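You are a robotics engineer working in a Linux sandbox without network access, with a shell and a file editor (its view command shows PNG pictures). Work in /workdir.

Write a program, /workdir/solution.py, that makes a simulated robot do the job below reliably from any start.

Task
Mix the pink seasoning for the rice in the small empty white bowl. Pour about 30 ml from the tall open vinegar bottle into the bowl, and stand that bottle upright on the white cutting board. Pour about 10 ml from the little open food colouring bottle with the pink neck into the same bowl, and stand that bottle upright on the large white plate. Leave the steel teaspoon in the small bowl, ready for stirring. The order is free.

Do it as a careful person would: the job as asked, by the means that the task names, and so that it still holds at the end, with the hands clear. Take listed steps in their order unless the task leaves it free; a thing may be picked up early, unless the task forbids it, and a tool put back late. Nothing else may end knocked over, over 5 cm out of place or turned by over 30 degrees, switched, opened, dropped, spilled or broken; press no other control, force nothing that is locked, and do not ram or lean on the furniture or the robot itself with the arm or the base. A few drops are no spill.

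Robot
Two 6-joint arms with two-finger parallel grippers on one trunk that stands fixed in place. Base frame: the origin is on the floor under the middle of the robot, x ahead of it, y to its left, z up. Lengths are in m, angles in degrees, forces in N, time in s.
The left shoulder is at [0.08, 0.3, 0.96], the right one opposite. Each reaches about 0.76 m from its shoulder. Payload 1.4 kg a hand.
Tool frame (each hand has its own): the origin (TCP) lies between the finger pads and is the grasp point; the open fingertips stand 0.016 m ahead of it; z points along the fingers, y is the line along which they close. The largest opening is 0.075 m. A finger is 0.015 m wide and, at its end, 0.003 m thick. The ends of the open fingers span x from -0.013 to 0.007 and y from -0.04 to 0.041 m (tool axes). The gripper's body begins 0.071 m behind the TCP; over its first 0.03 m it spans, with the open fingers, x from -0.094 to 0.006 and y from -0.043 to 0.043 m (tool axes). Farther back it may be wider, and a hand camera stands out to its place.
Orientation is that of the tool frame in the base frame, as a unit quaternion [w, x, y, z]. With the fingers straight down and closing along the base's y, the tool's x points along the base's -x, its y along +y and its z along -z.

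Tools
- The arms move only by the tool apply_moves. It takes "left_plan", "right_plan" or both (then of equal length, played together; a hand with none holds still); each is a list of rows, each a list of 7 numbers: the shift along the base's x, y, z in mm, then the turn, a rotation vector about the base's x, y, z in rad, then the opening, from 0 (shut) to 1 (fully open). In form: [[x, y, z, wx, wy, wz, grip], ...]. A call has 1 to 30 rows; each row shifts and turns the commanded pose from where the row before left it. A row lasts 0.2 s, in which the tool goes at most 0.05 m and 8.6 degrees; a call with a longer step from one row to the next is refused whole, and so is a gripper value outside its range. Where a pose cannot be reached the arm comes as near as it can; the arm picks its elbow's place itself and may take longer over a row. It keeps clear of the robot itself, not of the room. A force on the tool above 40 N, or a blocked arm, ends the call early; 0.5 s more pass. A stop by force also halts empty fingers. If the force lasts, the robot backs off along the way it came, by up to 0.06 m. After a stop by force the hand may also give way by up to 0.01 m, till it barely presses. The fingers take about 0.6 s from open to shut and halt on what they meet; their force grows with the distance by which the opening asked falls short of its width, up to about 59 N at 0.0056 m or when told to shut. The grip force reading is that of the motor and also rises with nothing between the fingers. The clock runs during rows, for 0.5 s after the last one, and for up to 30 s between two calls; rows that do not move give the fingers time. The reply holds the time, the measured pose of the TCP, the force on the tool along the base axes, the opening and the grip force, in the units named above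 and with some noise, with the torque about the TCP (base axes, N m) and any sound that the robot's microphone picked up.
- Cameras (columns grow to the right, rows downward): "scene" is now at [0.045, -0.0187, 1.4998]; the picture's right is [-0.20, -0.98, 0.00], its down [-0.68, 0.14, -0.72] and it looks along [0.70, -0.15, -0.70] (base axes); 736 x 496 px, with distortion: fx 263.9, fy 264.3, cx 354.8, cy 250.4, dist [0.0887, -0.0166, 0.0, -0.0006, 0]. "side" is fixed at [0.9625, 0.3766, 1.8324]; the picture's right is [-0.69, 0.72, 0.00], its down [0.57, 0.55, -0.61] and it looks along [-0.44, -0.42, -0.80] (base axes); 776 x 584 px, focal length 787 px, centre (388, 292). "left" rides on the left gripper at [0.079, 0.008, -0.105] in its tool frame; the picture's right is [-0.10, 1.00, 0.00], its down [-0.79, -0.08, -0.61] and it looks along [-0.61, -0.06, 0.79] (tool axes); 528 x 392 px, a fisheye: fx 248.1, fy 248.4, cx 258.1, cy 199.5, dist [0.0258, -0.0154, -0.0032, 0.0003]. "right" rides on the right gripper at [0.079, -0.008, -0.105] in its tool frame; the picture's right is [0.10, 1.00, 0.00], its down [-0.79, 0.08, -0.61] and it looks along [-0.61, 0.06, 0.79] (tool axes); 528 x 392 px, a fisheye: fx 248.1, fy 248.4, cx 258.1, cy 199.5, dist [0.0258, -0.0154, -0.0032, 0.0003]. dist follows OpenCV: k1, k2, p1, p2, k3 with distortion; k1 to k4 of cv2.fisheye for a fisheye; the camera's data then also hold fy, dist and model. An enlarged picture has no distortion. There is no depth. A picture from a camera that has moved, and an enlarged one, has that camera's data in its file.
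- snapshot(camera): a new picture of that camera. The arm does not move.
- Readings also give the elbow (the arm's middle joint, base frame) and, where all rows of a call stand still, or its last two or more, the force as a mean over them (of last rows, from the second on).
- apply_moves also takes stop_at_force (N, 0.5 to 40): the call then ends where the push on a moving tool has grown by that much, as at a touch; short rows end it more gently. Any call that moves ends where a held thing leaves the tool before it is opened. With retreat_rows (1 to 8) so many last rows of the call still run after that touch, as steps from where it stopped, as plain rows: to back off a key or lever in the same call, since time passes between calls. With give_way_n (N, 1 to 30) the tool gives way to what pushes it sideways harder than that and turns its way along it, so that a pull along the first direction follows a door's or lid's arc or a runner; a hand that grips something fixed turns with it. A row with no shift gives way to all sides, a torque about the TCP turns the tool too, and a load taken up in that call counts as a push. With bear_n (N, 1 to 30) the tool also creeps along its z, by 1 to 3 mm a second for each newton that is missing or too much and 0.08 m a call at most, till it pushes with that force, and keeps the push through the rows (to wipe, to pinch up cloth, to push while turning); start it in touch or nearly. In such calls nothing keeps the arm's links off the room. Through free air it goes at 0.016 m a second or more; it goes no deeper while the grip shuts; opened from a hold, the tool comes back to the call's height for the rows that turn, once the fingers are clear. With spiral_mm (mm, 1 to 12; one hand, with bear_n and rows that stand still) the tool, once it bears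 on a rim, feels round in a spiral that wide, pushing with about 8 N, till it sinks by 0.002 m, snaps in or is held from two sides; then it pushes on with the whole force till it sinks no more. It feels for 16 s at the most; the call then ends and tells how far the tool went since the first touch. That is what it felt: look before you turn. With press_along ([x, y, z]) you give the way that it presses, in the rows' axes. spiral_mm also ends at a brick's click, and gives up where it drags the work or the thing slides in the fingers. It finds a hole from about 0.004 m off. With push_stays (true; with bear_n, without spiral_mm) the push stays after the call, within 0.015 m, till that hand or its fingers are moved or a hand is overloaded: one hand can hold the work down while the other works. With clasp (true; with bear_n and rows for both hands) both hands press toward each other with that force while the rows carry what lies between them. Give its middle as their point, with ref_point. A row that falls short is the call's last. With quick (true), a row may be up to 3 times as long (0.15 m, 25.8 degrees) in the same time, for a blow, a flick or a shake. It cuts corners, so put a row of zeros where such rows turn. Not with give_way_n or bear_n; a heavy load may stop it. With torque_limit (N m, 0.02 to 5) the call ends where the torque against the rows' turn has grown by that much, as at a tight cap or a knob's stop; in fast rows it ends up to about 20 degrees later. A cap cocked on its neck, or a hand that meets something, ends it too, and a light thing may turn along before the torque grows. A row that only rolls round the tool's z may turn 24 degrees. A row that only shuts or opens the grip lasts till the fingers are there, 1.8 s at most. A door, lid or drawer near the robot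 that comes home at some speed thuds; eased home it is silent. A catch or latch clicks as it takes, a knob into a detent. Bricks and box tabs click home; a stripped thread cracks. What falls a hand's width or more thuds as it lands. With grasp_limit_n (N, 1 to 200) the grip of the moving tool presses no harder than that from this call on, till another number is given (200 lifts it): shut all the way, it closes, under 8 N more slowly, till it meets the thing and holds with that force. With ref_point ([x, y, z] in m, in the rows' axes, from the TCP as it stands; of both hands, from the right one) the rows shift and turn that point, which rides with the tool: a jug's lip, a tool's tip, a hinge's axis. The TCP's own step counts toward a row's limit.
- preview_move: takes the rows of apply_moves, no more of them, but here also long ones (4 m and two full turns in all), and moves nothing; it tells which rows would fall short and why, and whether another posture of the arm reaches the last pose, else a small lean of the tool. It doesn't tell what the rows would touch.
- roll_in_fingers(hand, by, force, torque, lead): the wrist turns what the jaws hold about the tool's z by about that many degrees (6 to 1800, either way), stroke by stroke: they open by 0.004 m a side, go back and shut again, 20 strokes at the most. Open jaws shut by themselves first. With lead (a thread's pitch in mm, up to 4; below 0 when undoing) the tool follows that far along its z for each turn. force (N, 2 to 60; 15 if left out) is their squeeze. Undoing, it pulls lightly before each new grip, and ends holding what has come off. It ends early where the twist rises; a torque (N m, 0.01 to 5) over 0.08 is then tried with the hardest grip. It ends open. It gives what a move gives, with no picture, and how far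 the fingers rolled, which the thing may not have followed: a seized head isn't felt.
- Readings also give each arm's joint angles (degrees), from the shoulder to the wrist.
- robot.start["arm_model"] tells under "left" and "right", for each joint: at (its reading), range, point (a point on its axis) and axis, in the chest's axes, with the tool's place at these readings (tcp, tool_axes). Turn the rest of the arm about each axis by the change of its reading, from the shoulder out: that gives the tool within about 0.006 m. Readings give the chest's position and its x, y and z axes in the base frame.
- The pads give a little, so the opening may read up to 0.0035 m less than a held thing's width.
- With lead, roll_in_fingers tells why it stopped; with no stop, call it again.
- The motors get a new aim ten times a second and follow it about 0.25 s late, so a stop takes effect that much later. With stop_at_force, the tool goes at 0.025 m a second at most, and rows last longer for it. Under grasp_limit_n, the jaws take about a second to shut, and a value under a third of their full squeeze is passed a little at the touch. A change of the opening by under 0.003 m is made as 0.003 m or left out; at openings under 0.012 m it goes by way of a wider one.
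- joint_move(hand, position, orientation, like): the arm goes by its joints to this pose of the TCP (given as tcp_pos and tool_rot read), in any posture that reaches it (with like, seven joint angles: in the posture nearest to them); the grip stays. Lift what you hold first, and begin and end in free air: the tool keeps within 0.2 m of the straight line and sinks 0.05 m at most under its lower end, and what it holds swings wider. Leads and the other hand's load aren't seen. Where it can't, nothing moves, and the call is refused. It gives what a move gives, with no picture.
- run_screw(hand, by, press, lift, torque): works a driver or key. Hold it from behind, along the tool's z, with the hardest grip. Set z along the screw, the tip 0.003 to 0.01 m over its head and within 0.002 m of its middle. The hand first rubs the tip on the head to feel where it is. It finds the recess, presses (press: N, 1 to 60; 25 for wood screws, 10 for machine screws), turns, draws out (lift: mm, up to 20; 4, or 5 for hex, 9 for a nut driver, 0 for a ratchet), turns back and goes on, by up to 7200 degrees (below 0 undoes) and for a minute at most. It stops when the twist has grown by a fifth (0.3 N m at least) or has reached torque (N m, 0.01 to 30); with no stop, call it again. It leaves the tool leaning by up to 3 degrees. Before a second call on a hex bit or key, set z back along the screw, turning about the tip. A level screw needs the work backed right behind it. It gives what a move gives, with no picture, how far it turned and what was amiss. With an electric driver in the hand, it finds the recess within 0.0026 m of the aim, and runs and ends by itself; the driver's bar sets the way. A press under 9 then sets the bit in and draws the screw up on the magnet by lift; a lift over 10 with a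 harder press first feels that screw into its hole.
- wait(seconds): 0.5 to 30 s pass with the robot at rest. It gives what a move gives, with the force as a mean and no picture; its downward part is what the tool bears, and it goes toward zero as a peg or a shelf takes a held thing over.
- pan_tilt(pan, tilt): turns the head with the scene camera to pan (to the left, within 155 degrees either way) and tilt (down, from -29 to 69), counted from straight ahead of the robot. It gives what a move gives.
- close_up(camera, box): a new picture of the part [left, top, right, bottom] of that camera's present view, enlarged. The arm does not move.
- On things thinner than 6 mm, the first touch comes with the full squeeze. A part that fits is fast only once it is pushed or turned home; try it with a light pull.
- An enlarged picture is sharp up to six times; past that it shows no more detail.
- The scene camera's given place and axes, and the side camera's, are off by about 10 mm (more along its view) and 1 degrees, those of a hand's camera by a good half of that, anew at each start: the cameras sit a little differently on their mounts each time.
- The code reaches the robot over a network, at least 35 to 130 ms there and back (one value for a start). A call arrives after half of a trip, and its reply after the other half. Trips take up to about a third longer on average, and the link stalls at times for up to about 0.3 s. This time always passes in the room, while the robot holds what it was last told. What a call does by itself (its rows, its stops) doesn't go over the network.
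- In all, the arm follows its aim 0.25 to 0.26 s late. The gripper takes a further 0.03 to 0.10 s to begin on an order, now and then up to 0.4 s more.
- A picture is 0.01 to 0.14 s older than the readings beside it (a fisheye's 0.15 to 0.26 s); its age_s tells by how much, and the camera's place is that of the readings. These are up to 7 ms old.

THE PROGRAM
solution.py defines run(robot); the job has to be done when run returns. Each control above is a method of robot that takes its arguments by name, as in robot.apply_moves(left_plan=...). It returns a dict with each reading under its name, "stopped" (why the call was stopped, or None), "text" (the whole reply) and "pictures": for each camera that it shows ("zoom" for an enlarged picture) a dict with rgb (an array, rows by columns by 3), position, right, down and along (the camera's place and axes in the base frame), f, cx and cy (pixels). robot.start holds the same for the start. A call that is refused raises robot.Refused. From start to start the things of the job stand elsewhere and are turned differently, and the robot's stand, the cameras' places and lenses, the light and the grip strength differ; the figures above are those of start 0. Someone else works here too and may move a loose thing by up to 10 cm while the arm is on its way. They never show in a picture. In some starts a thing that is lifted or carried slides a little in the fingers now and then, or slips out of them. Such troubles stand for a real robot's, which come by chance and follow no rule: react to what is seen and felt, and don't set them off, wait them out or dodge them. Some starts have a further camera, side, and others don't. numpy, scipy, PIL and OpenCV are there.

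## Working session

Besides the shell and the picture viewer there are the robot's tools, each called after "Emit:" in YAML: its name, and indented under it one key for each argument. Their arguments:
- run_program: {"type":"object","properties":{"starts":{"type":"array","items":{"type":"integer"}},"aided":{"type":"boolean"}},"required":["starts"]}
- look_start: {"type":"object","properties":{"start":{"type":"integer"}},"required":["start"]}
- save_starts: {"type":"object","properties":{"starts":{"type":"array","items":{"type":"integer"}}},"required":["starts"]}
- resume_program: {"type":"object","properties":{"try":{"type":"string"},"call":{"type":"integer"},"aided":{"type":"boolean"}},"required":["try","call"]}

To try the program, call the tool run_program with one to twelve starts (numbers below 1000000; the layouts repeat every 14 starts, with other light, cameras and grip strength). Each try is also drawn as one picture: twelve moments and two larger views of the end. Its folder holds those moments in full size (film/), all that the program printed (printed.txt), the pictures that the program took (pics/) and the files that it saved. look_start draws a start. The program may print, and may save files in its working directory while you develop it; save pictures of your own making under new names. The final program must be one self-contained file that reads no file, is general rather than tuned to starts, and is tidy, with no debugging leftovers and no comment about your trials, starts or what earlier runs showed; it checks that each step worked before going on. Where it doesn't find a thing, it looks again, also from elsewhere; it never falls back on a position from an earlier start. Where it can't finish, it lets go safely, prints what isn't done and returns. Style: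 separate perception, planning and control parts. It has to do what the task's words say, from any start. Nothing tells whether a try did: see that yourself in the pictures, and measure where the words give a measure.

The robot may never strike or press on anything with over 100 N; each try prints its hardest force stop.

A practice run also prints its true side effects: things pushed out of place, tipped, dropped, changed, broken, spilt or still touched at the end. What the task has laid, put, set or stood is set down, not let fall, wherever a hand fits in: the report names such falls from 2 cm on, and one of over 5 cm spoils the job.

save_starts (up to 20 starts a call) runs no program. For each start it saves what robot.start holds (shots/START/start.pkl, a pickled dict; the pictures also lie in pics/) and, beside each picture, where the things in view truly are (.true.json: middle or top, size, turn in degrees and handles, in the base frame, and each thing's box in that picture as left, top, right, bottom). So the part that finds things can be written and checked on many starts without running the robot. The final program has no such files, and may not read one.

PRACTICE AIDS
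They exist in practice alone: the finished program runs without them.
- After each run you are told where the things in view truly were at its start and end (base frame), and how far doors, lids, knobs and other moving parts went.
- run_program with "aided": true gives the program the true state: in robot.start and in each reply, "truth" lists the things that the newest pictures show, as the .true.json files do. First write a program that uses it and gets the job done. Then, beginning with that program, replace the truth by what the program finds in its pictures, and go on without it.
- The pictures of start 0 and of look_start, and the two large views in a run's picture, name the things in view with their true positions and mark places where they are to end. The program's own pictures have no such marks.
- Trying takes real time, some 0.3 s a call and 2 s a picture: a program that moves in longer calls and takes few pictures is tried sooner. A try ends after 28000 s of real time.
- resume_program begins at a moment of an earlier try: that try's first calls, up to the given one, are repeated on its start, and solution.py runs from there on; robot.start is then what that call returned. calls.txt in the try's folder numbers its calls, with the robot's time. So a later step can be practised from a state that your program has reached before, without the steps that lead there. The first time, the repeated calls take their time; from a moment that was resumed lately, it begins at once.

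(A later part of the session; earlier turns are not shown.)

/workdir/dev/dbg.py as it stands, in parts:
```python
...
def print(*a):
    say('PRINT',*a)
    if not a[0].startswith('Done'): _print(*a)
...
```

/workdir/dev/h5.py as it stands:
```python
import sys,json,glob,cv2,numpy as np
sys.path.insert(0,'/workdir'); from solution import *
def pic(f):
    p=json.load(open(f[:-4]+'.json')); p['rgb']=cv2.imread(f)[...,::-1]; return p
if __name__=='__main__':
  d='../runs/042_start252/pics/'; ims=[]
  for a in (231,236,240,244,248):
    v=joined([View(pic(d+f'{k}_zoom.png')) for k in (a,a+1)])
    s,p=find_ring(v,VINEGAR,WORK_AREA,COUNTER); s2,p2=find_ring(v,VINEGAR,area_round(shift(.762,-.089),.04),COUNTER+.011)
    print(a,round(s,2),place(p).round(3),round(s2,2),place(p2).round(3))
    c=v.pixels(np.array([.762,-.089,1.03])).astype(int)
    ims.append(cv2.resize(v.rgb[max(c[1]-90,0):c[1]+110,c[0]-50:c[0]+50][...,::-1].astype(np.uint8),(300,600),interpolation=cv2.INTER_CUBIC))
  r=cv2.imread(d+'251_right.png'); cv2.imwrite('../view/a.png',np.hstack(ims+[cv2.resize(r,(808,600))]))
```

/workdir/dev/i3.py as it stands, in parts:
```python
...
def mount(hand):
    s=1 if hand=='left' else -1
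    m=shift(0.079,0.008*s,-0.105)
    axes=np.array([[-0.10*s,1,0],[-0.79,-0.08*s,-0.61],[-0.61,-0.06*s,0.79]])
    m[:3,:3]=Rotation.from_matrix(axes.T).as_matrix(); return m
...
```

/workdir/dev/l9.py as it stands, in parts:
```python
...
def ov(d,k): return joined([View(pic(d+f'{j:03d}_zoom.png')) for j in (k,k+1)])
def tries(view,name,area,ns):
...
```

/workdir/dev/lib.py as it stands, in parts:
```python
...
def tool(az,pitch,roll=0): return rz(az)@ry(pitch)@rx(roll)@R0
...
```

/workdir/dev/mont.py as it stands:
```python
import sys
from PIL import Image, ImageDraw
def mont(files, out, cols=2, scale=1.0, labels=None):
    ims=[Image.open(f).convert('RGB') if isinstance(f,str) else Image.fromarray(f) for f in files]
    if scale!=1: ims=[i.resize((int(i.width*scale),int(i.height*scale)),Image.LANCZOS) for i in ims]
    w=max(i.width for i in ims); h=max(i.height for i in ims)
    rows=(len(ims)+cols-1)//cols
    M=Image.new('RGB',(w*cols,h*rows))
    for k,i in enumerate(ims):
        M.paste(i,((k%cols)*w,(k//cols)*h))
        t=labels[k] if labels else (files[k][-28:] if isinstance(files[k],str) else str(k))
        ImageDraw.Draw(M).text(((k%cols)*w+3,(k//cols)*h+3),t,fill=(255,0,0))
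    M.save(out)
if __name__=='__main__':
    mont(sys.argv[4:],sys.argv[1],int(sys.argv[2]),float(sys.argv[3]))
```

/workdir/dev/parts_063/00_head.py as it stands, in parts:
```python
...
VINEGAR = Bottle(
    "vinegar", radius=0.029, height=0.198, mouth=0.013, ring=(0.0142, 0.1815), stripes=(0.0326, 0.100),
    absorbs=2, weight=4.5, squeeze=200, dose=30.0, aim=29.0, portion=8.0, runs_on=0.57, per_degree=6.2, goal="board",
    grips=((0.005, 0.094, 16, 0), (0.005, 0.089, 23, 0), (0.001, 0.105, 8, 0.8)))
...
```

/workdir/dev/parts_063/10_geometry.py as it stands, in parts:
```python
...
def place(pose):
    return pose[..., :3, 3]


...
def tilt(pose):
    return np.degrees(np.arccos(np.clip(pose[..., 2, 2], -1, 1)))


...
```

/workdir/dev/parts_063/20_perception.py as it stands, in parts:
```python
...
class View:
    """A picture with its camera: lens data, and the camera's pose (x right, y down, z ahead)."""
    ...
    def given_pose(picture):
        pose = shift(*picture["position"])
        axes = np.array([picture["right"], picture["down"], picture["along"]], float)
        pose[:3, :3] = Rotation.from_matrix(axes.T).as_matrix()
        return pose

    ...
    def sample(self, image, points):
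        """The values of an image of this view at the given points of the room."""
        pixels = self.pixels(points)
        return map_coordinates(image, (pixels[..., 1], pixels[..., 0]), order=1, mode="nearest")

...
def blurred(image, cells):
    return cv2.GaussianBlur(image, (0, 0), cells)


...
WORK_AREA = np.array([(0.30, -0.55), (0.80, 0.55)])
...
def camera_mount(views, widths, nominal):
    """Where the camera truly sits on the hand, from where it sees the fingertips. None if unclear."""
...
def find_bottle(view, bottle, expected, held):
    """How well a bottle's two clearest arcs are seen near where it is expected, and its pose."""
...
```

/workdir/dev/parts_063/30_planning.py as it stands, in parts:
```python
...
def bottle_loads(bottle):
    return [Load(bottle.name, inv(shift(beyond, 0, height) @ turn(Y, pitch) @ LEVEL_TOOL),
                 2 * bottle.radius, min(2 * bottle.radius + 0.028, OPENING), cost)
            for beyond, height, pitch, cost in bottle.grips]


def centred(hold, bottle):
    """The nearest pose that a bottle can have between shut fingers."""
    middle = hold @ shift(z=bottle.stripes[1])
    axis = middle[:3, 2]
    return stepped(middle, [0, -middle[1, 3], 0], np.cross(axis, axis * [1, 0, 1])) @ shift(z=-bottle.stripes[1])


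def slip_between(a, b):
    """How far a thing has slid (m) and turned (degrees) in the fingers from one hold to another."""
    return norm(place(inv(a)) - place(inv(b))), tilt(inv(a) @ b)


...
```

View /workdir/view/a.png

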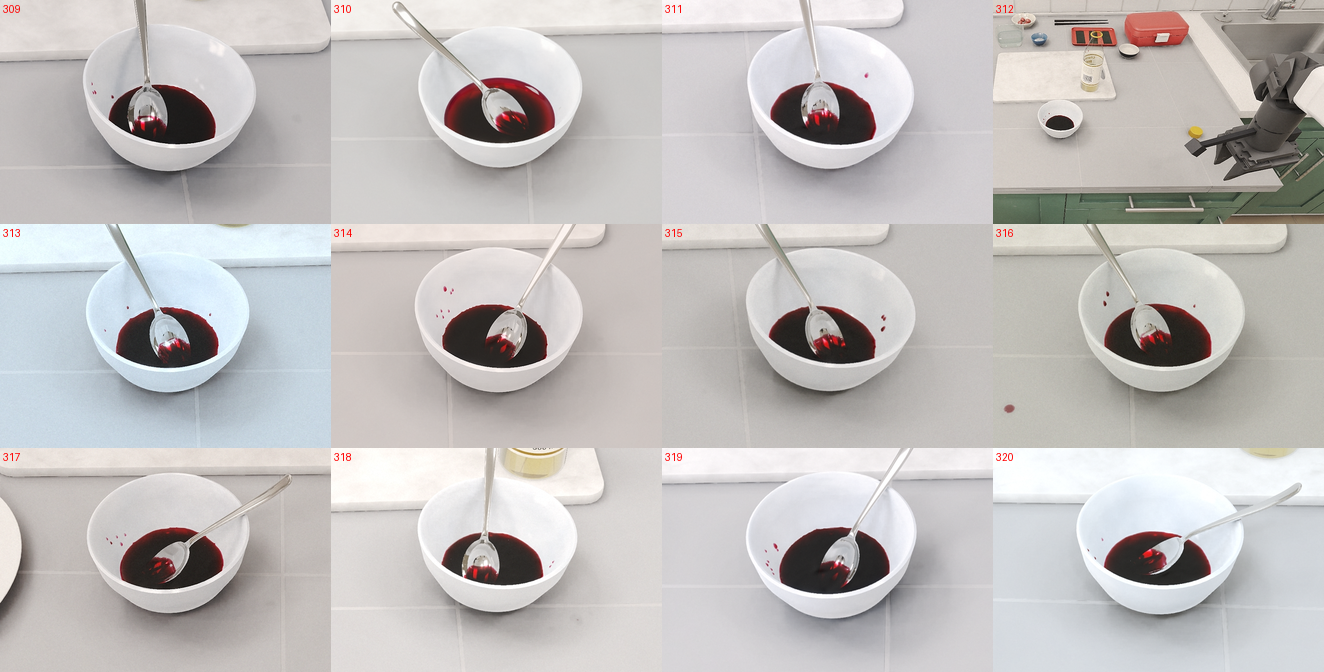

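```bash
cd /workdir/dev; d=../runs/063_start330/pics; python3 mont.py ../view/a.png 2 0.9 $d/026_scene.png $d/027_zoom.png $d/028_zoom.png $d/031_scene.png; cat > m3.py <<'E'
from l9 import *
np.set_printoptions(precision=3,suppress=True,linewidth=200)
d='../runs/063_start330/pics/'
v=ov(d,27)
for n in ('board','plate','bowl'):
    print(n); print(tries(v,n,WORK_AREA+[(0,0),(0.1,0)],np.arange(-0.09,0.091,0.018)).T)
E
python3 m3.py
```

```text
board
[[ 0.562  0.542  0.521  0.51   0.5    0.51   0.5    0.49   0.51   0.479  0.448]
 [-0.134 -0.124 -0.028 -0.007 -0.001  0.009  0.024  0.024  0.035  0.065  0.093]
 [ 0.51   0.506  0.461  0.451  0.448  0.444  0.437  0.437  0.432  0.417  0.404]
 [-0.386 -0.378 -0.301 -0.284 -0.279 -0.271 -0.259 -0.259 -0.25  -0.226 -0.203]]
plate
[[ 0.     0.     0.     0.489  0.467  0.467  0.478  0.456  0.344  0.422  0.244]
 [-0.057 -0.009 -0.032 -0.02  -0.007 -0.006 -0.001  0.025  0.046  0.083  0.099]
 [ 0.504  0.471  0.487  0.479  0.47   0.469  0.465  0.447  0.888  0.882  0.808]
 [ 0.422  0.392  0.408  0.399  0.391  0.39   0.387  0.37  -0.042 -0.113  0.019]]
bowl
[[ 0.     0.352  0.066  0.336  0.393  0.287  0.131  0.131  0.148  0.311  0.32 ]
 [-0.002 -0.    -0.049 -0.016 -0.03  -0.079 -0.028  0.013  0.086 -0.042  0.035]
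 [ 0.518  0.517  0.546  0.53   0.917  0.779  0.761  0.716  0.634  0.74   0.659]
 [-0.037 -0.037 -0.039 -0.038 -0.398  0.521  0.507  0.475  0.418  0.493  0.435]]
```

View /workdir/view/a.png

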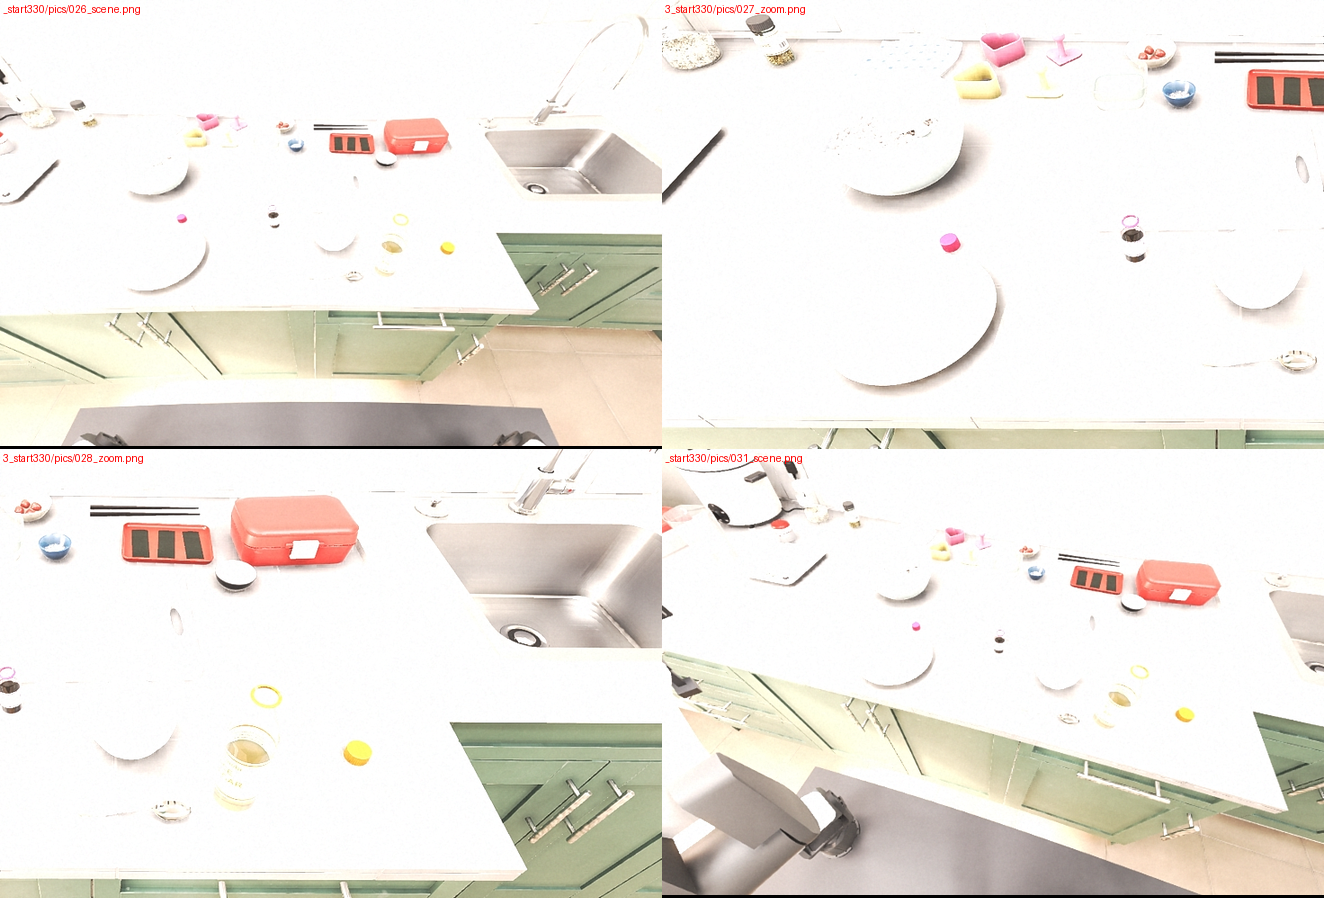

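```bash
cd /workdir/dev; d=../runs/063_start330/pics; python3 mont.py ../view/a.png 3 0.6 $d/000_scene.png $d/000_side.png $d/000_left.png $d/000_right.png $d/007_left.png $d/039_scene.png; python3 - <<'E'
import glob,cv2,numpy as np
out=[]
for f in sorted(glob.glob('../runs/*/pics/026_scene.png')+glob.glob('../shots/*/pics/000_scene.png')):
    im=cv2.imread(f); h,w=im.shape[:2]
    if 'shots' in f: r=im
    else: r=im[int(.42*h):int(.62*h),int(.2*w):int(.7*w)]
    out.append((f.split('/')[1],f.split('/')[2],np.median(r.mean(-1)),(r.min(-1)>248).mean(),im.mean()))
for kind in ('runs','shots'):
    o=sorted([x for x in out if x[0]==kind],key=lambda x:-x[3]); print(kind,len(o),[(x[1],int(x[2]),round(x[3],2),int(x[4])) for x in o[:8]]); 
    o=sorted(o,key=lambda x:x[2]); print('dark',[(x[1],int(x[2])) for x in o[:6]],np.percentile([x[2] for x in o],[5,25,50,75,95]))
E
```

```text
runs 241 [('063_start330', 254, np.float64(0.92), 231), ('034_start225', 246, np.float64(0.31), 208), ('019_start2', 231, np.float64(0.3), 205), ('014_start2', 231, np.float64(0.3), 205), ('038_start205', 222, np.float64(0.25), 193), ('027_start205', 222, np.float64(0.24), 193), ('051_start283', 235, np.float64(0.24), 191), ('052_start293', 230, np.float64(0.24), 188)]
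dark [('014_start3', 163), ('043_start266', 166), ('052_start289', 169), ('020_start22', 176), ('027_start206', 177), ('038_start206', 177)] [186.66666667 197.33333333 205.33333333 213.66666667 231.        ]
shots 80 [('138', 213, np.float64(0.11), 188), ('114', 203, np.float64(0.1), 183), ('133', 219, np.float64(0.1), 194), ('116', 196, np.float64(0.09), 177), ('2', 217, np.float64(0.09), 195), ('152', 199, np.float64(0.07), 179), ('140', 214, np.float64(0.06), 189), ('139', 200, np.float64(0.04), 175)]
dark [('3', 153), ('6', 155), ('13', 164), ('124', 165), ('123', 169), ('112', 169)] [168.81666667 176.58333333 188.16666667 196.83333333 213.36666667]
```

View /workdir/view/a.png

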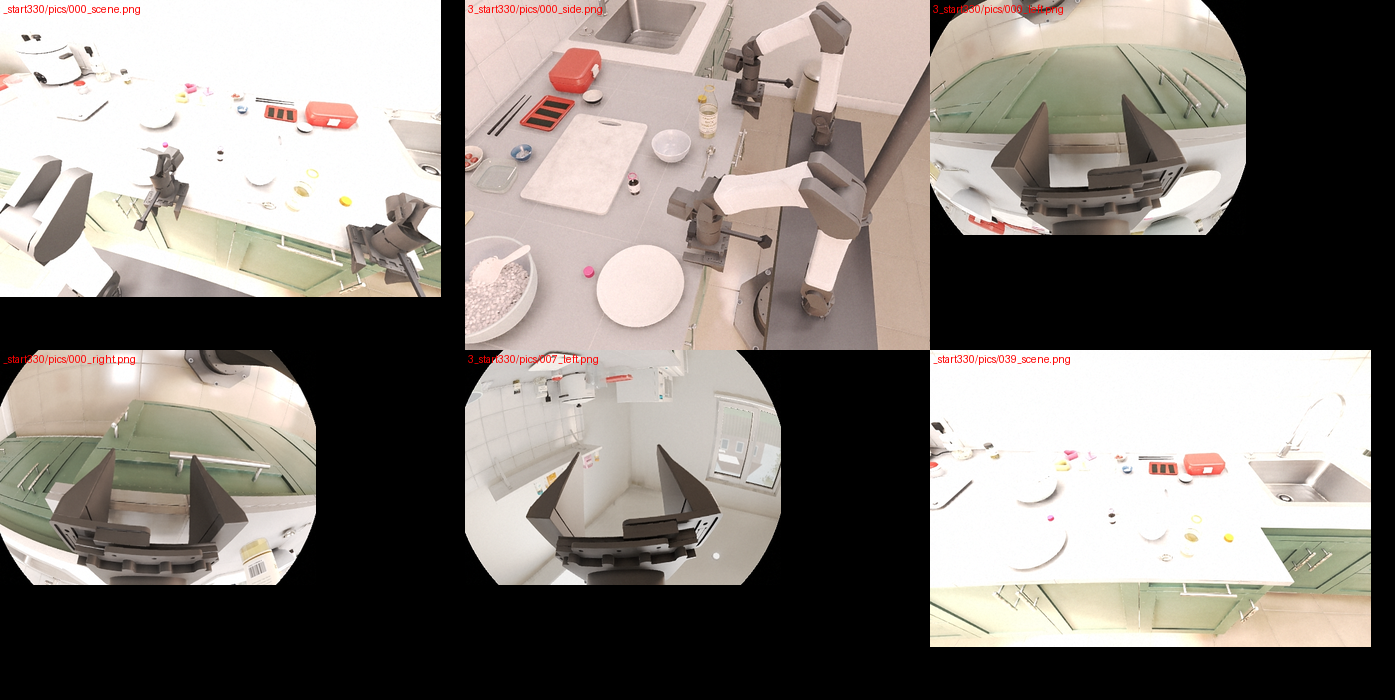

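```bash
cd /workdir/dev; cat > m4.py <<'E'
from h5 import *
for r in ('063_start330','062_start318','062_start312'):
    seen=set()
    for f in sorted(glob.glob(f'../runs/{r}/pics/*_scene.png')):
        p=pic(f); v=View(p); key=tuple(np.round(p['along'],2))
        if key in seen: continue
        seen.add(key)
        x0=0.0 if '330' in r else 0.05
        pts={'counter':(0.40+x0,-0.42,0.9),'counter2':(0.62+x0,-0.3,0.9),'door':(0.37+x0,0.1,0.6),'lunch':(0.98+x0,-0.36,0.96)}
        g=blurred(v.rgb.mean(-1),2)
        print(r,f[-13:],key,int(v.rgb.mean()),{k:int(v.sample(g,np.array([q]))[0]) for k,q in pts.items()})
E
python3 m4.py
```

```text
063_start330 000_scene.png (np.float64(0.68), np.float64(0.18), np.float64(-0.71)) 230 {'counter': 129, 'counter2': 254, 'door': 201, 'lunch': 193}
063_start330 026_scene.png (np.float64(0.67), np.float64(0.0), np.float64(-0.74)) 231 {'counter': 254, 'counter2': 254, 'door': 199, 'lunch': 193}
063_start330 031_scene.png (np.float64(0.59), np.float64(0.17), np.float64(-0.79)) 227 {'counter': 254, 'counter2': 254, 'door': 197, 'lunch': 194}
063_start330 035_scene.png (np.float64(0.59), np.float64(-0.17), np.float64(-0.79)) 223 {'counter': 254, 'counter2': 254, 'door': 204, 'lunch': 193}
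063_start330 039_scene.png (np.float64(0.74), np.float64(-0.0), np.float64(-0.67)) 237 {'counter': 254, 'counter2': 254, 'door': 200, 'lunch': 192}
062_start318 000_scene.png (np.float64(0.76), np.float64(0.0), np.float64(-0.65)) 191 {'counter': 240, 'counter2': 213, 'door': 102, 'lunch': 161}
062_start318 026_scene.png (np.float64(0.67), np.float64(0.0), np.float64(-0.74)) 185 {'counter': 216, 'counter2': 212, 'door': 105, 'lunch': 162}
062_start318 260_scene.png (np.float64(0.59), np.float64(0.17), np.float64(-0.79)) 185 {'counter': 218, 'counter2': 217, 'door': 104, 'lunch': 164}
062_start318 264_scene.png (np.float64(0.59), np.float64(-0.17), np.float64(-0.79)) 179 {'counter': 215, 'counter2': 214, 'door': 108, 'lunch': 162}
062_start318 268_scene.png (np.float64(0.74), np.float64(0.0), np.float64(-0.67)) 191 {'counter': 216, 'counter2': 215, 'door': 106, 'lunch': 161}
062_start312 000_scene.png (np.float64(0.78), np.float64(-0.0), np.float64(-0.62)) 170 {'counter': 29, 'counter2': 192, 'door': 86, 'lunch': 142}
062_start312 026_scene.png (np.float64(0.67), np.float64(-0.0), np.float64(-0.74)) 163 {'counter': 192, 'counter2': 193, 'door': 88, 'lunch': 143}
062_start312 293_scene.png (np.float64(0.59), np.float64(0.17), np.float64(-0.79)) 161 {'counter': 193, 'counter2': 195, 'door': 86, 'lunch': 142}
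062_start312 297_scene.png (np.float64(0.59), np.float64(-0.17), np.float64(-0.79)) 157 {'counter': 191, 'counter2': 193, 'door': 89, 'lunch': 142}
062_start312 301_scene.png (np.float64(0.74), np.float64(0.0), np.float64(-0.67)) 168 {'counter': 192, 'counter2': 193, 'door': 89, 'lunch': 142}
```

```bash
cd /workdir/dev; ls ../runs/063_start324/pics | grep png | sed -n '52,100p' | tr '\n' ' '; sed -n '128,200p' ../runs/063_start324/calls.txt | cut -c1-60 | awk '{printf "%s %s %s;",$1,$2,substr($4,1,5)}'; cat > m5.py <<'E'
import sys
from i3 import *
d=glob.glob(f'../runs/{sys.argv[1]}_start{sys.argv[2]}')[0]+'/pics/'
hand=sys.argv[3]; m0=mount(hand)
m=camera_mount([View(pic(d+f'{k:03d}_zoom.png'),m0) for k in ((20,24) if hand=='right' else (11,15))],[0.075,0.03],m0)
hold=bottle_loads(VINEGAR)[0].hold; first=True
for f in sorted(glob.glob(d+f'*_{hand}.png')):
    k=int(f.split('/')[-1][:3])
    if k<int(sys.argv[4]): continue
    p=pic(f); v=View(p,m); tool=View.given_pose(p)@inv(m0)
    seen,h=find_bottle(v,VINEGAR,hold,True); h=centred(h,VINEGAR); sl=slip_between(hold,h)
    up=seen>0.55 and (first or sl[0]>0.003 or sl[1]>1.2)
    if up: hold=h; first=False
    print(k,round(seen,2),'pitch',round(tilt(h)-90,2),place(inv(h)).round(4),'UPD' if up else '','tool',place(tool).round(3),'tilt',round(tilt(tool@hold),2))
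E
python3 m5.py 063 324 right 145
```

```text
127_zoom.png 129_zoom.png 131_zoom.png 137_zoom.png 141_zoom.png 143_zoom.png 146_right.png 152_right.png 153_zoom.png 156_zoom.png 159_right.png 163_zoom.png 164_right.png 167_zoom.png 168_right.png 172_zoom.png 173_right.png 176_zoom.png 177_right.png 181_zoom.png 182_right.png 185_zoom.png 186_right.png 190_zoom.png 192_zoom.png 193_right.png 196_zoom.png 197_right.png 201_zoom.png 202_right.png 205_zoom.png 206_right.png 210_zoom.png 212_zoom.png 213_right.png 216_zoom.png 219_zoom.png 220_right.png 224_zoom.png 225_right.png 229_right.png 234_zoom.png 235_zoom.png 236_zoom.png 237_zoom.png 238_zoom.png 239_zoom.png 240_zoom.png 242_zoom.png 128 190.8 apply;129 190.9 snaps;130 191.6 close;131 196.6 apply;132 196.7 close;133 199.8 apply;134 201.4 apply;135 201.5 snaps;136 206.2 apply;137 208.6 apply;138 208.6 close;139 208.8 snaps;140 213.5 apply;141 216.1 apply;142 216.2 close;143 216.3 snaps;144 221.2 apply;145 223.8 apply;146 223.8 close;147 223.9 snaps;148 228.8 apply;149 231.4 apply;150 231.4 close;151 231.6 snaps;152 236.4 apply;153 239.0 apply;154 239.1 close;155 239.2 snaps;156 244.1 apply;157 246.7 apply;158 246.8 close;159 246.9 snaps;160 252.2 apply;161 255.0 apply;162 255.0 close;163 257.1 wait;164 257.2 close;165 257.3 snaps;166 262.5 apply;167 265.1 apply;168 265.1 close;169 265.2 snaps;170 270.3 apply;171 273.1 apply;172 273.2 close;173 273.3 snaps;174 278.4 apply;175 281.2 apply;176 281.3 close;177 281.4 snaps;178 286.8 apply;179 289.5 apply;180 289.6 close;181 291.7 wait;182 291.8 close;183 291.9 snaps;184 297.2 apply;185 300.0 apply;186 300.1 close;187 302.2 wait;188 302.3 close;189 302.4 snaps;190 308.3 apply;191 309.3 apply;192 310.2 apply;193 310.3 close;194 310.4 snaps;195 313.1 apply;196 314.1 apply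;197 315.8 apply;198 316.1 snaps;199 317.8 apply;200 320.0 apply;146 0.92 pitch 16.43 [0.0038 0.     0.0956] UPD tool [ 0.573 -0.224  0.997] tilt 1.67
152 0.92 pitch 16.53 [0.0049 0.     0.0967]  tool [ 0.577 -0.224  1.039] tilt 2.59
159 0.92 pitch 17.6 [ 0.0066 -0.      0.0963]  tool [ 0.56  -0.106  1.014] tilt 57.79
164 0.96 pitch 17.55 [ 0.0066 -0.      0.0963]  tool [ 0.562 -0.105  1.015] tilt 58.82
168 0.96 pitch 19.31 [ 0.0073 -0.      0.0963] UPD tool [ 0.562 -0.105  1.017] tilt 56.4
173 0.96 pitch 21.95 [ 0.0083 -0.      0.0961] UPD tool [ 0.563 -0.104  1.014] tilt 55.9
177 1.0 pitch 22.07 [ 0.0083 -0.      0.096 ]  tool [ 0.564 -0.104  1.006] tilt 58.08
182 0.96 pitch 26.28 [ 0.0093 -0.      0.0961] UPD tool [ 0.564 -0.105  1.007] tilt 54.66
186 0.96 pitch 26.19 [ 0.0093 -0.      0.0962]  tool [ 0.564 -0.103  1.012] tilt 57.98
193 0.96 pitch 24.27 [ 0.014  -0.      0.0971] UPD tool [ 0.565 -0.103  1.015] tilt 59.73
197 0.96 pitch 24.32 [ 0.014  -0.      0.0971]  tool [ 0.568 -0.101  1.011] tilt 58.07
202 0.96 pitch 23.93 [ 0.0138 -0.      0.0972]  tool [ 0.568 -0.101  1.01 ] tilt 58.14
206 0.96 pitch 24.34 [ 0.014  -0.      0.0971]  tool [ 0.568 -0.101  1.014] tilt 58.01
213 0.96 pitch 24.15 [ 0.0139 -0.      0.0971]  tool [ 0.57  -0.1    1.016] tilt 58.03
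220 1.0 pitch 21.2 [ 0.0198 -0.      0.099 ] UPD tool [ 0.567 -0.1    1.016] tilt 60.59
225 0.92 pitch 21.12 [ 0.0198 -0.      0.099 ]  tool [ 0.709 -0.088  1.043] tilt 2.61
229 0.96 pitch 20.76 [ 0.0198 -0.      0.099 ]  tool [ 0.715 -0.087  1.013] tilt 3.0
```

```bash
cd /workdir/dev; wc -l parts/*; cat parts/00_head.py; cat parts/40*.py
```

```text
   91 parts/00_head.py
  139 parts/10_geometry.py
  660 parts/20_perception.py
  437 parts/30_planning.py
  201 parts/40_control.py
  424 parts/50_job.py
 1952 total
"""Mix the pink rice seasoning: dose two bottles into the bowl, put them away, add the spoon.

Parts: the things, geometry, perception, planning, control and the job itself.
Lengths are in m, angles in degrees, volumes in ml. Poses are 4x4 matrices, and most functions
take whole stacks of them.
"""
from dataclasses import dataclass, replace
from typing import Callable

import cv2
import numpy as np
from numpy.linalg import inv, norm
from scipy.ndimage import gaussian_filter1d, map_coordinates
from scipy.spatial.transform import Rotation


class Setback(Exception):
    """A step did not work; the job looks again and repeats it."""


class GiveUp(Exception):
    """A step cannot be finished."""


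# ======================================================================================
# The things
# ======================================================================================

COUNTER = 0.900
BOARD_SIZE, BOARD_TOP = np.array([0.264, 0.380]), 0.011
PLATE_RADIUS, PLATE_RIM, PLATE_FLAT, PLATE_TOP = 0.100, 0.019, 0.058, 0.006
BOWL_RADIUS, BOWL_RIM, BOWL_FLOOR = 0.0583, 0.059, 0.008
BOWL_INSIDE = np.array([(0.0, 0.0074), (0.016, 0.0075), (0.024, 0.0092), (0.0293, 0.0118), (0.034, 0.0146),
                        (0.0375, 0.0173), (0.040, 0.0197), (0.0431, 0.0236), (0.0453, 0.0277),
                        (0.0486, 0.0345), (0.0520, 0.0470)])  # radius and height
BOWL_BENDS = ((0.0539, 0.0385, (0.28, 0.5)), (0.0422, 0.016, (0.56, 1.3)))  # outside: radius, height, slopes
BOWL_SCALE = np.array([(0.0, 0), (0.017, 0.8), (0.0206, 2.6), (0.0222, 5), (0.0258, 6.9), (0.0268, 8),
                       (0.0276, 10.7), (0.029, 14.7), (0.034, 29), (0.0371, 39.3), (0.0385, 44.4),
                       (0.041, 53.5), (0.0456, 95), (0.052, 200)])  # radius of the pool's dark part, and ml
SPOON_LENGTH = 0.140


@dataclass(frozen=True)
class Bottle:
    name: str
    radius: float
    height: float
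    mouth: float          # radius of the lip
    ring: tuple           # radius and height of the coloured neck ring
    stripes: tuple        # heights of the label's two stripes
    absorbs: int          # the colour channel in which ring and stripes are dark
    weight: float         # N
    squeeze: float        # N
    grips: tuple          # TCP beyond the axis, TCP above the foot, pitch of the tool, cost
    dose: float
    aim: float            # what the pours are planned for, so that on average they give the dose
    portion: float        # the most that one short pour is to give
    runs_on: float        # the part of a pour's yield that comes again at the same tilt
    per_degree: float     # what each further degree adds to it
    goal: str


COLOURING = Bottle(
    "colouring", radius=0.0153, height=0.086, mouth=0.009, ring=(0.0105, 0.0672), stripes=(0.0168, 0.0417),
    absorbs=1, weight=0.8, squeeze=40, dose=10.0, aim=10.3, portion=4.3, runs_on=0.0, per_degree=2.0, goal="plate",
    grips=((-0.003, 0.046, 33, 0), (-0.003, 0.044, 38, 0), (-0.004, 0.051, 29, 0.3), (-0.004, 0.057, 30, 1)))
VINEGAR = Bottle(
    "vinegar", radius=0.029, height=0.198, mouth=0.013, ring=(0.0142, 0.1815), stripes=(0.0326, 0.100),
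    absorbs=2, weight=4.5, squeeze=200, dose=30.0, aim=29.0, portion=8.0, runs_on=0.57, per_degree=6.2, goal="board",
    grips=((0.005, 0.094, 16, 0), (0.005, 0.089, 23, 0), (0.001, 0.105, 8, 0.8)))

BOTTLES = {bottle.name: bottle for bottle in (COLOURING, VINEGAR)}
CAPS = {"pink cap": COLOURING, "yellow cap": VINEGAR}

# What a thing takes up, as upright rings in its own frame: x, height, ring radius, thickness.
BULK = {
    "vinegar": [(0, z, 0, t) for z, t in ((0.015, 0.032), (0.04, 0.031), (0.065, 0.031),
                                          (0.09, 0.031), (0.115, 0.030), (0.14, 0.024),
                                          (0.165, 0.018), (0.186, 0.018))],
    "colouring": [(0, z, 0, t) for z, t in ((0.009, 0.018), (0.03, 0.018), (0.05, 0.017),
                                            (0.068, 0.013), (0.079, 0.011))],
    "bowl": [(0, z, r, 0.005) for r, z in ((0.056, 0.057), (0.054, 0.047), (0.051, 0.036),
                                           (0.047, 0.025), (0.040, 0.015), (0.030, 0.007))],
    "plate": [(0, 0.015, 0.096, 0.005), (0, 0.010, 0.084, 0.006), (0, 0.005, 0.071, 0.006)],
    "spoon": [(0.012, 0.002, 0, 0.012), (0.031, 0.002, 0, 0.013)]
             + [(x, 0.007, 0, 0.007) for x in (0.055, 0.075, 0.095, 0.115, 0.133)],
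    "yellow cap": [(0, 0.008, 0.008, 0.010)],
    "pink cap": [(0, 0.008, 0.004, 0.010)],
}


# ======================================================================================
# Control
# ======================================================================================

ROW_TIME, ROW_SHIFT, ROW_TURN, MOST_ROWS = 0.2, 0.047, np.radians(8.0), 30
JOINT_STIFFNESS = np.array([80, 80, 80, 12, 12, 12])  # N m / rad
LIFT_LOST = 0.0035  # how much of a lift friction takes, for each N of the load
BRISK, STEADY, GENTLE = (0.20, 36), (0.13, 24), (0.05, 10)  # m/s and degrees/s


class Link:
    """The robot's controls, and its latest readings."""

    def __init__(self, robot):
        self.robot, self.readings = robot, dict(robot.start)

    def call(self, name, **arguments):
        try:
            reply = getattr(self.robot, name)(**arguments)
        except self.robot.Refused as refusal:
            raise Setback(f"{name} was refused: {refusal}") from refusal
        self.readings.update(reply)
        return reply

    def wait(self, seconds):
        self.call("wait", seconds=seconds)

    def snapshot(self, camera):
        return self.call("snapshot", camera=camera)["pictures"][camera]

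    def close_up(self, camera, box):
        return self.call("close_up", camera=camera, box=box)["pictures"]["zoom"]


def paced(way, pace):
    """One pose for each row along way(t), t from 0 to 1, starting and ending softly."""
    t = np.linspace(0, 1, 61)
    poses = way(t)
    steps = [step_between(a, b) for a, b in zip(poses, poses[1:])]
    seconds = np.cumsum([0] + [max(norm(move) / pace[0], np.degrees(norm(spin)) / pace[1], 1e-6)
                               for move, spin in steps])
    ramp = min(0.6, seconds[-1])
    rows = int(np.ceil((seconds[-1] + ramp) / ROW_TIME))
    middle = (np.arange(rows) + 0.5) / rows * (seconds[-1] + ramp)
    done = np.cumsum(np.minimum(np.minimum(middle, middle[::-1]) / ramp, 1))
    return way(np.interp(done / done[-1] * seconds[-1], seconds, t))


def straight(start, goal):
    move, spin = step_between(start, goal)
    return lambda t: np.array([stepped(start, move * part, spin * part) for part in t])


class Arm:
    """Moves one hand. It makes up for the sag of the soft joints and for a skewed wrist reading."""

    def __init__(self, link, hand):
        self.link, self.hand = link, hand
        self.skew, self.rise = np.eye(4), 0.0  # how the hand is truly turned and raised from its reading
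        self.bias = np.zeros((2, 3))           # shift and turn that make up for friction
        self.aim = self.command = self.reading()
        self.grip = min(self.width() / OPENING, 1.0)
        self.load, self.weight = None, 0.0

    def reading(self):
        w, x, y, z = self.link.readings[f"{self.hand}_tool_rot"]
        pose = shift(*self.link.readings[f"{self.hand}_tcp_pos"])
        pose[:3, :3] = Rotation.from_quat([x, y, z, w]).as_matrix()
        return pose

    def pose(self):
        return shift(z=self.rise) @ self.reading() @ self.skew

    def width(self):
        return self.link.readings[f"{self.hand}_width"]

    def holds(self):
        """Tells whether the load is still between the fingers, and forgets it if not."""
        if self.load and self.width() < (0.008 if self.load.name in BOTTLES else 0.0008):
            self.load, self.weight = None, 0.0
        return self.load is not None

    def learn(self, point, height, up=None):
        """Takes in the true height of a point, and which way is truly up; both in the tool frame."""
        before = self.pose()
        if up is not None:
            self.skew = self.skew @ stepped(np.eye(4), np.zeros(3), np.cross(up, before[2, :3]))
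        self.rise += height - place(self.pose() @ shift(*point))[2]
        self.aim = self.aim @ inv(before) @ self.pose()

    def as_read(self, poses):
        """What the readings tell when the hand is truly at these poses."""
        return shift(z=-self.rise) @ poses @ inv(self.skew)

    def commands(self, poses, weights):
        """What to ask of the arm so that it comes to these poses under the load's weight."""
        poses = np.array([stepped(pose, *self.bias) for pose in self.as_read(poses)])
        joints = joints_for(self.hand, poses)[0]
        moved = links(self.hand, joints[:, None] + 0.01 * np.eye(7, 6))[2]
        levers = (moved[:, :6, 2, 3] - moved[:, 6:, 2, 3]) / np.radians(0.01)
        sag = np.degrees(levers * weights[:, None] / JOINT_STIFFNESS)
        return within_reach(self.hand, links(self.hand, joints + sag)[2])

    def send(self, poses, weight, **options):
        """Plays the poses, one a row, while the weight borne changes to the one given. Tells what stopped it."""
        rows = []
        for command in self.commands(poses, np.linspace(self.weight, weight, len(poses) + 1)[1:]):
            move, spin = step_between(self.command, command)
            parts = int(max(norm(move) / ROW_SHIFT, norm(spin) / ROW_TURN)) + 1
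            rows += [[*(move * 1000 / parts).tolist(), *(spin / parts).tolist(), self.grip]] * parts
            self.command = command
        self.aim, self.weight = poses[-1], weight
        for first in range(0, len(rows), MOST_ROWS):
            plan = {f"{self.hand}_plan": rows[first:first + MOST_ROWS]}
            stopped = self.link.call("apply_moves", **plan, **options)["stopped"]
            if stopped:
                self.command = self.reading()
                return stopped
        return None

    def follow(self, poses, weight=None, **options):
        """Goes through the poses, and breaks off the step if the hand does not arrive with its load."""
        stopped = self.send(poses, self.weight if weight is None else weight, **options)
        if stopped or self.load and self.load.has_slid_to_neck(self.width()):
            self.recover()
            raise Setback(f"the {self.hand} arm has {stopped or 'lost its hold'}")
        move, spin = step_between(self.aim, self.pose())
        if norm(move) > 0.04 or norm(spin) > np.radians(12):
            self.go_on_from_here()
            raise Setback(f"the {self.hand} arm did not reach its aim")

    def recover(self):
        """After a stop it is unknown how much of a load the arm bears, until it has lifted it clear.

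        A bottle that is held by its neck only is not lifted: most likely it has stayed on the ground.
        """
        self.bias = np.zeros((2, 3))
        self.link.wait(0.5)
        if self.holds() and self.load.has_slid_to_neck(self.width()):
            self.load.take_by_neck(self.width())
            self.weight = 0.0
        elif self.load and self.weight:
            self.send(paced(straight(self.pose(), shift(z=0.015) @ self.pose()), GENTLE), self.weight)
        self.go_on_from_here()

    def go_on_from_here(self):
        self.aim, self.bias = self.pose(), np.zeros((2, 3))
        self.command = self.commands(self.aim[None], np.array([self.weight]))[0]

    def move(self, goal, pace=STEADY, **options):
        self.follow(paced(straight(self.aim, goal), pace), **options)

    def travel(self, corners, pace):
        def way(t):
            joints = [np.interp(t, np.linspace(0, 1, len(corners)), column) for column in corners.T]
            return links(self.hand, np.stack(joints, -1))[2]
        self.follow(paced(way, pace))

    def settle(self):
        """Takes out what friction leaves between the hand and its aim. For free air only."""
        for _ in range(2):
            move, spin = step_between(self.aim, self.pose())
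            if norm(move) < 0.003 and norm(spin) < np.radians(1):
                return
            self.bias -= 0.85 * np.array([move, spin])
            self.follow(np.array([self.aim] * 2))

    def trim(self):
        """Makes up in the moves to come for how far friction has left the hand beside its aim."""
        move = place(self.pose()) - place(self.aim)
        if norm(move) > 0.003:
            self.bias[0] -= 0.85 * move

    def set_fingers(self, width, **options):
        self.grip = float(np.clip(width / OPENING, 0, 1))
        self.follow(np.array([self.aim] * 2), **options)

    def lift(self, weight, height):
        """Takes over a load's weight and raises it, making up for what friction takes of the way."""
        goal = self.pose()[2, 3] + height
        self.follow(np.array([self.aim] * 7), weight=weight)
        self.move(shift(z=height + LIFT_LOST * weight) @ self.aim, GENTLE)
        missing = goal - self.pose()[2, 3]
        if missing > 0.003:
            self.move(shift(z=missing) @ self.aim, GENTLE)

    def unload(self):
        """After a touch: stops pressing, and lets the ground bear what is held."""
        pressed = self.pose()[2, 3] - self.aim[2, 3]
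        self.move(shift(z=pressed - 0.004) @ self.aim, (0.015, 10), weight=0.0)

    def lower_to_touch(self, goal):
        """Sinks to the goal and on, until something holds the hand up. Tells whether it did."""
        self.move(shift(z=-0.004) @ goal, GENTLE)
        for _ in range(8):
            if self.pose()[2, 3] - self.aim[2, 3] > 0.011:
                return True
            self.follow(np.array([shift(z=-0.002) @ self.aim, shift(z=-0.004) @ self.aim]))
        return False
```

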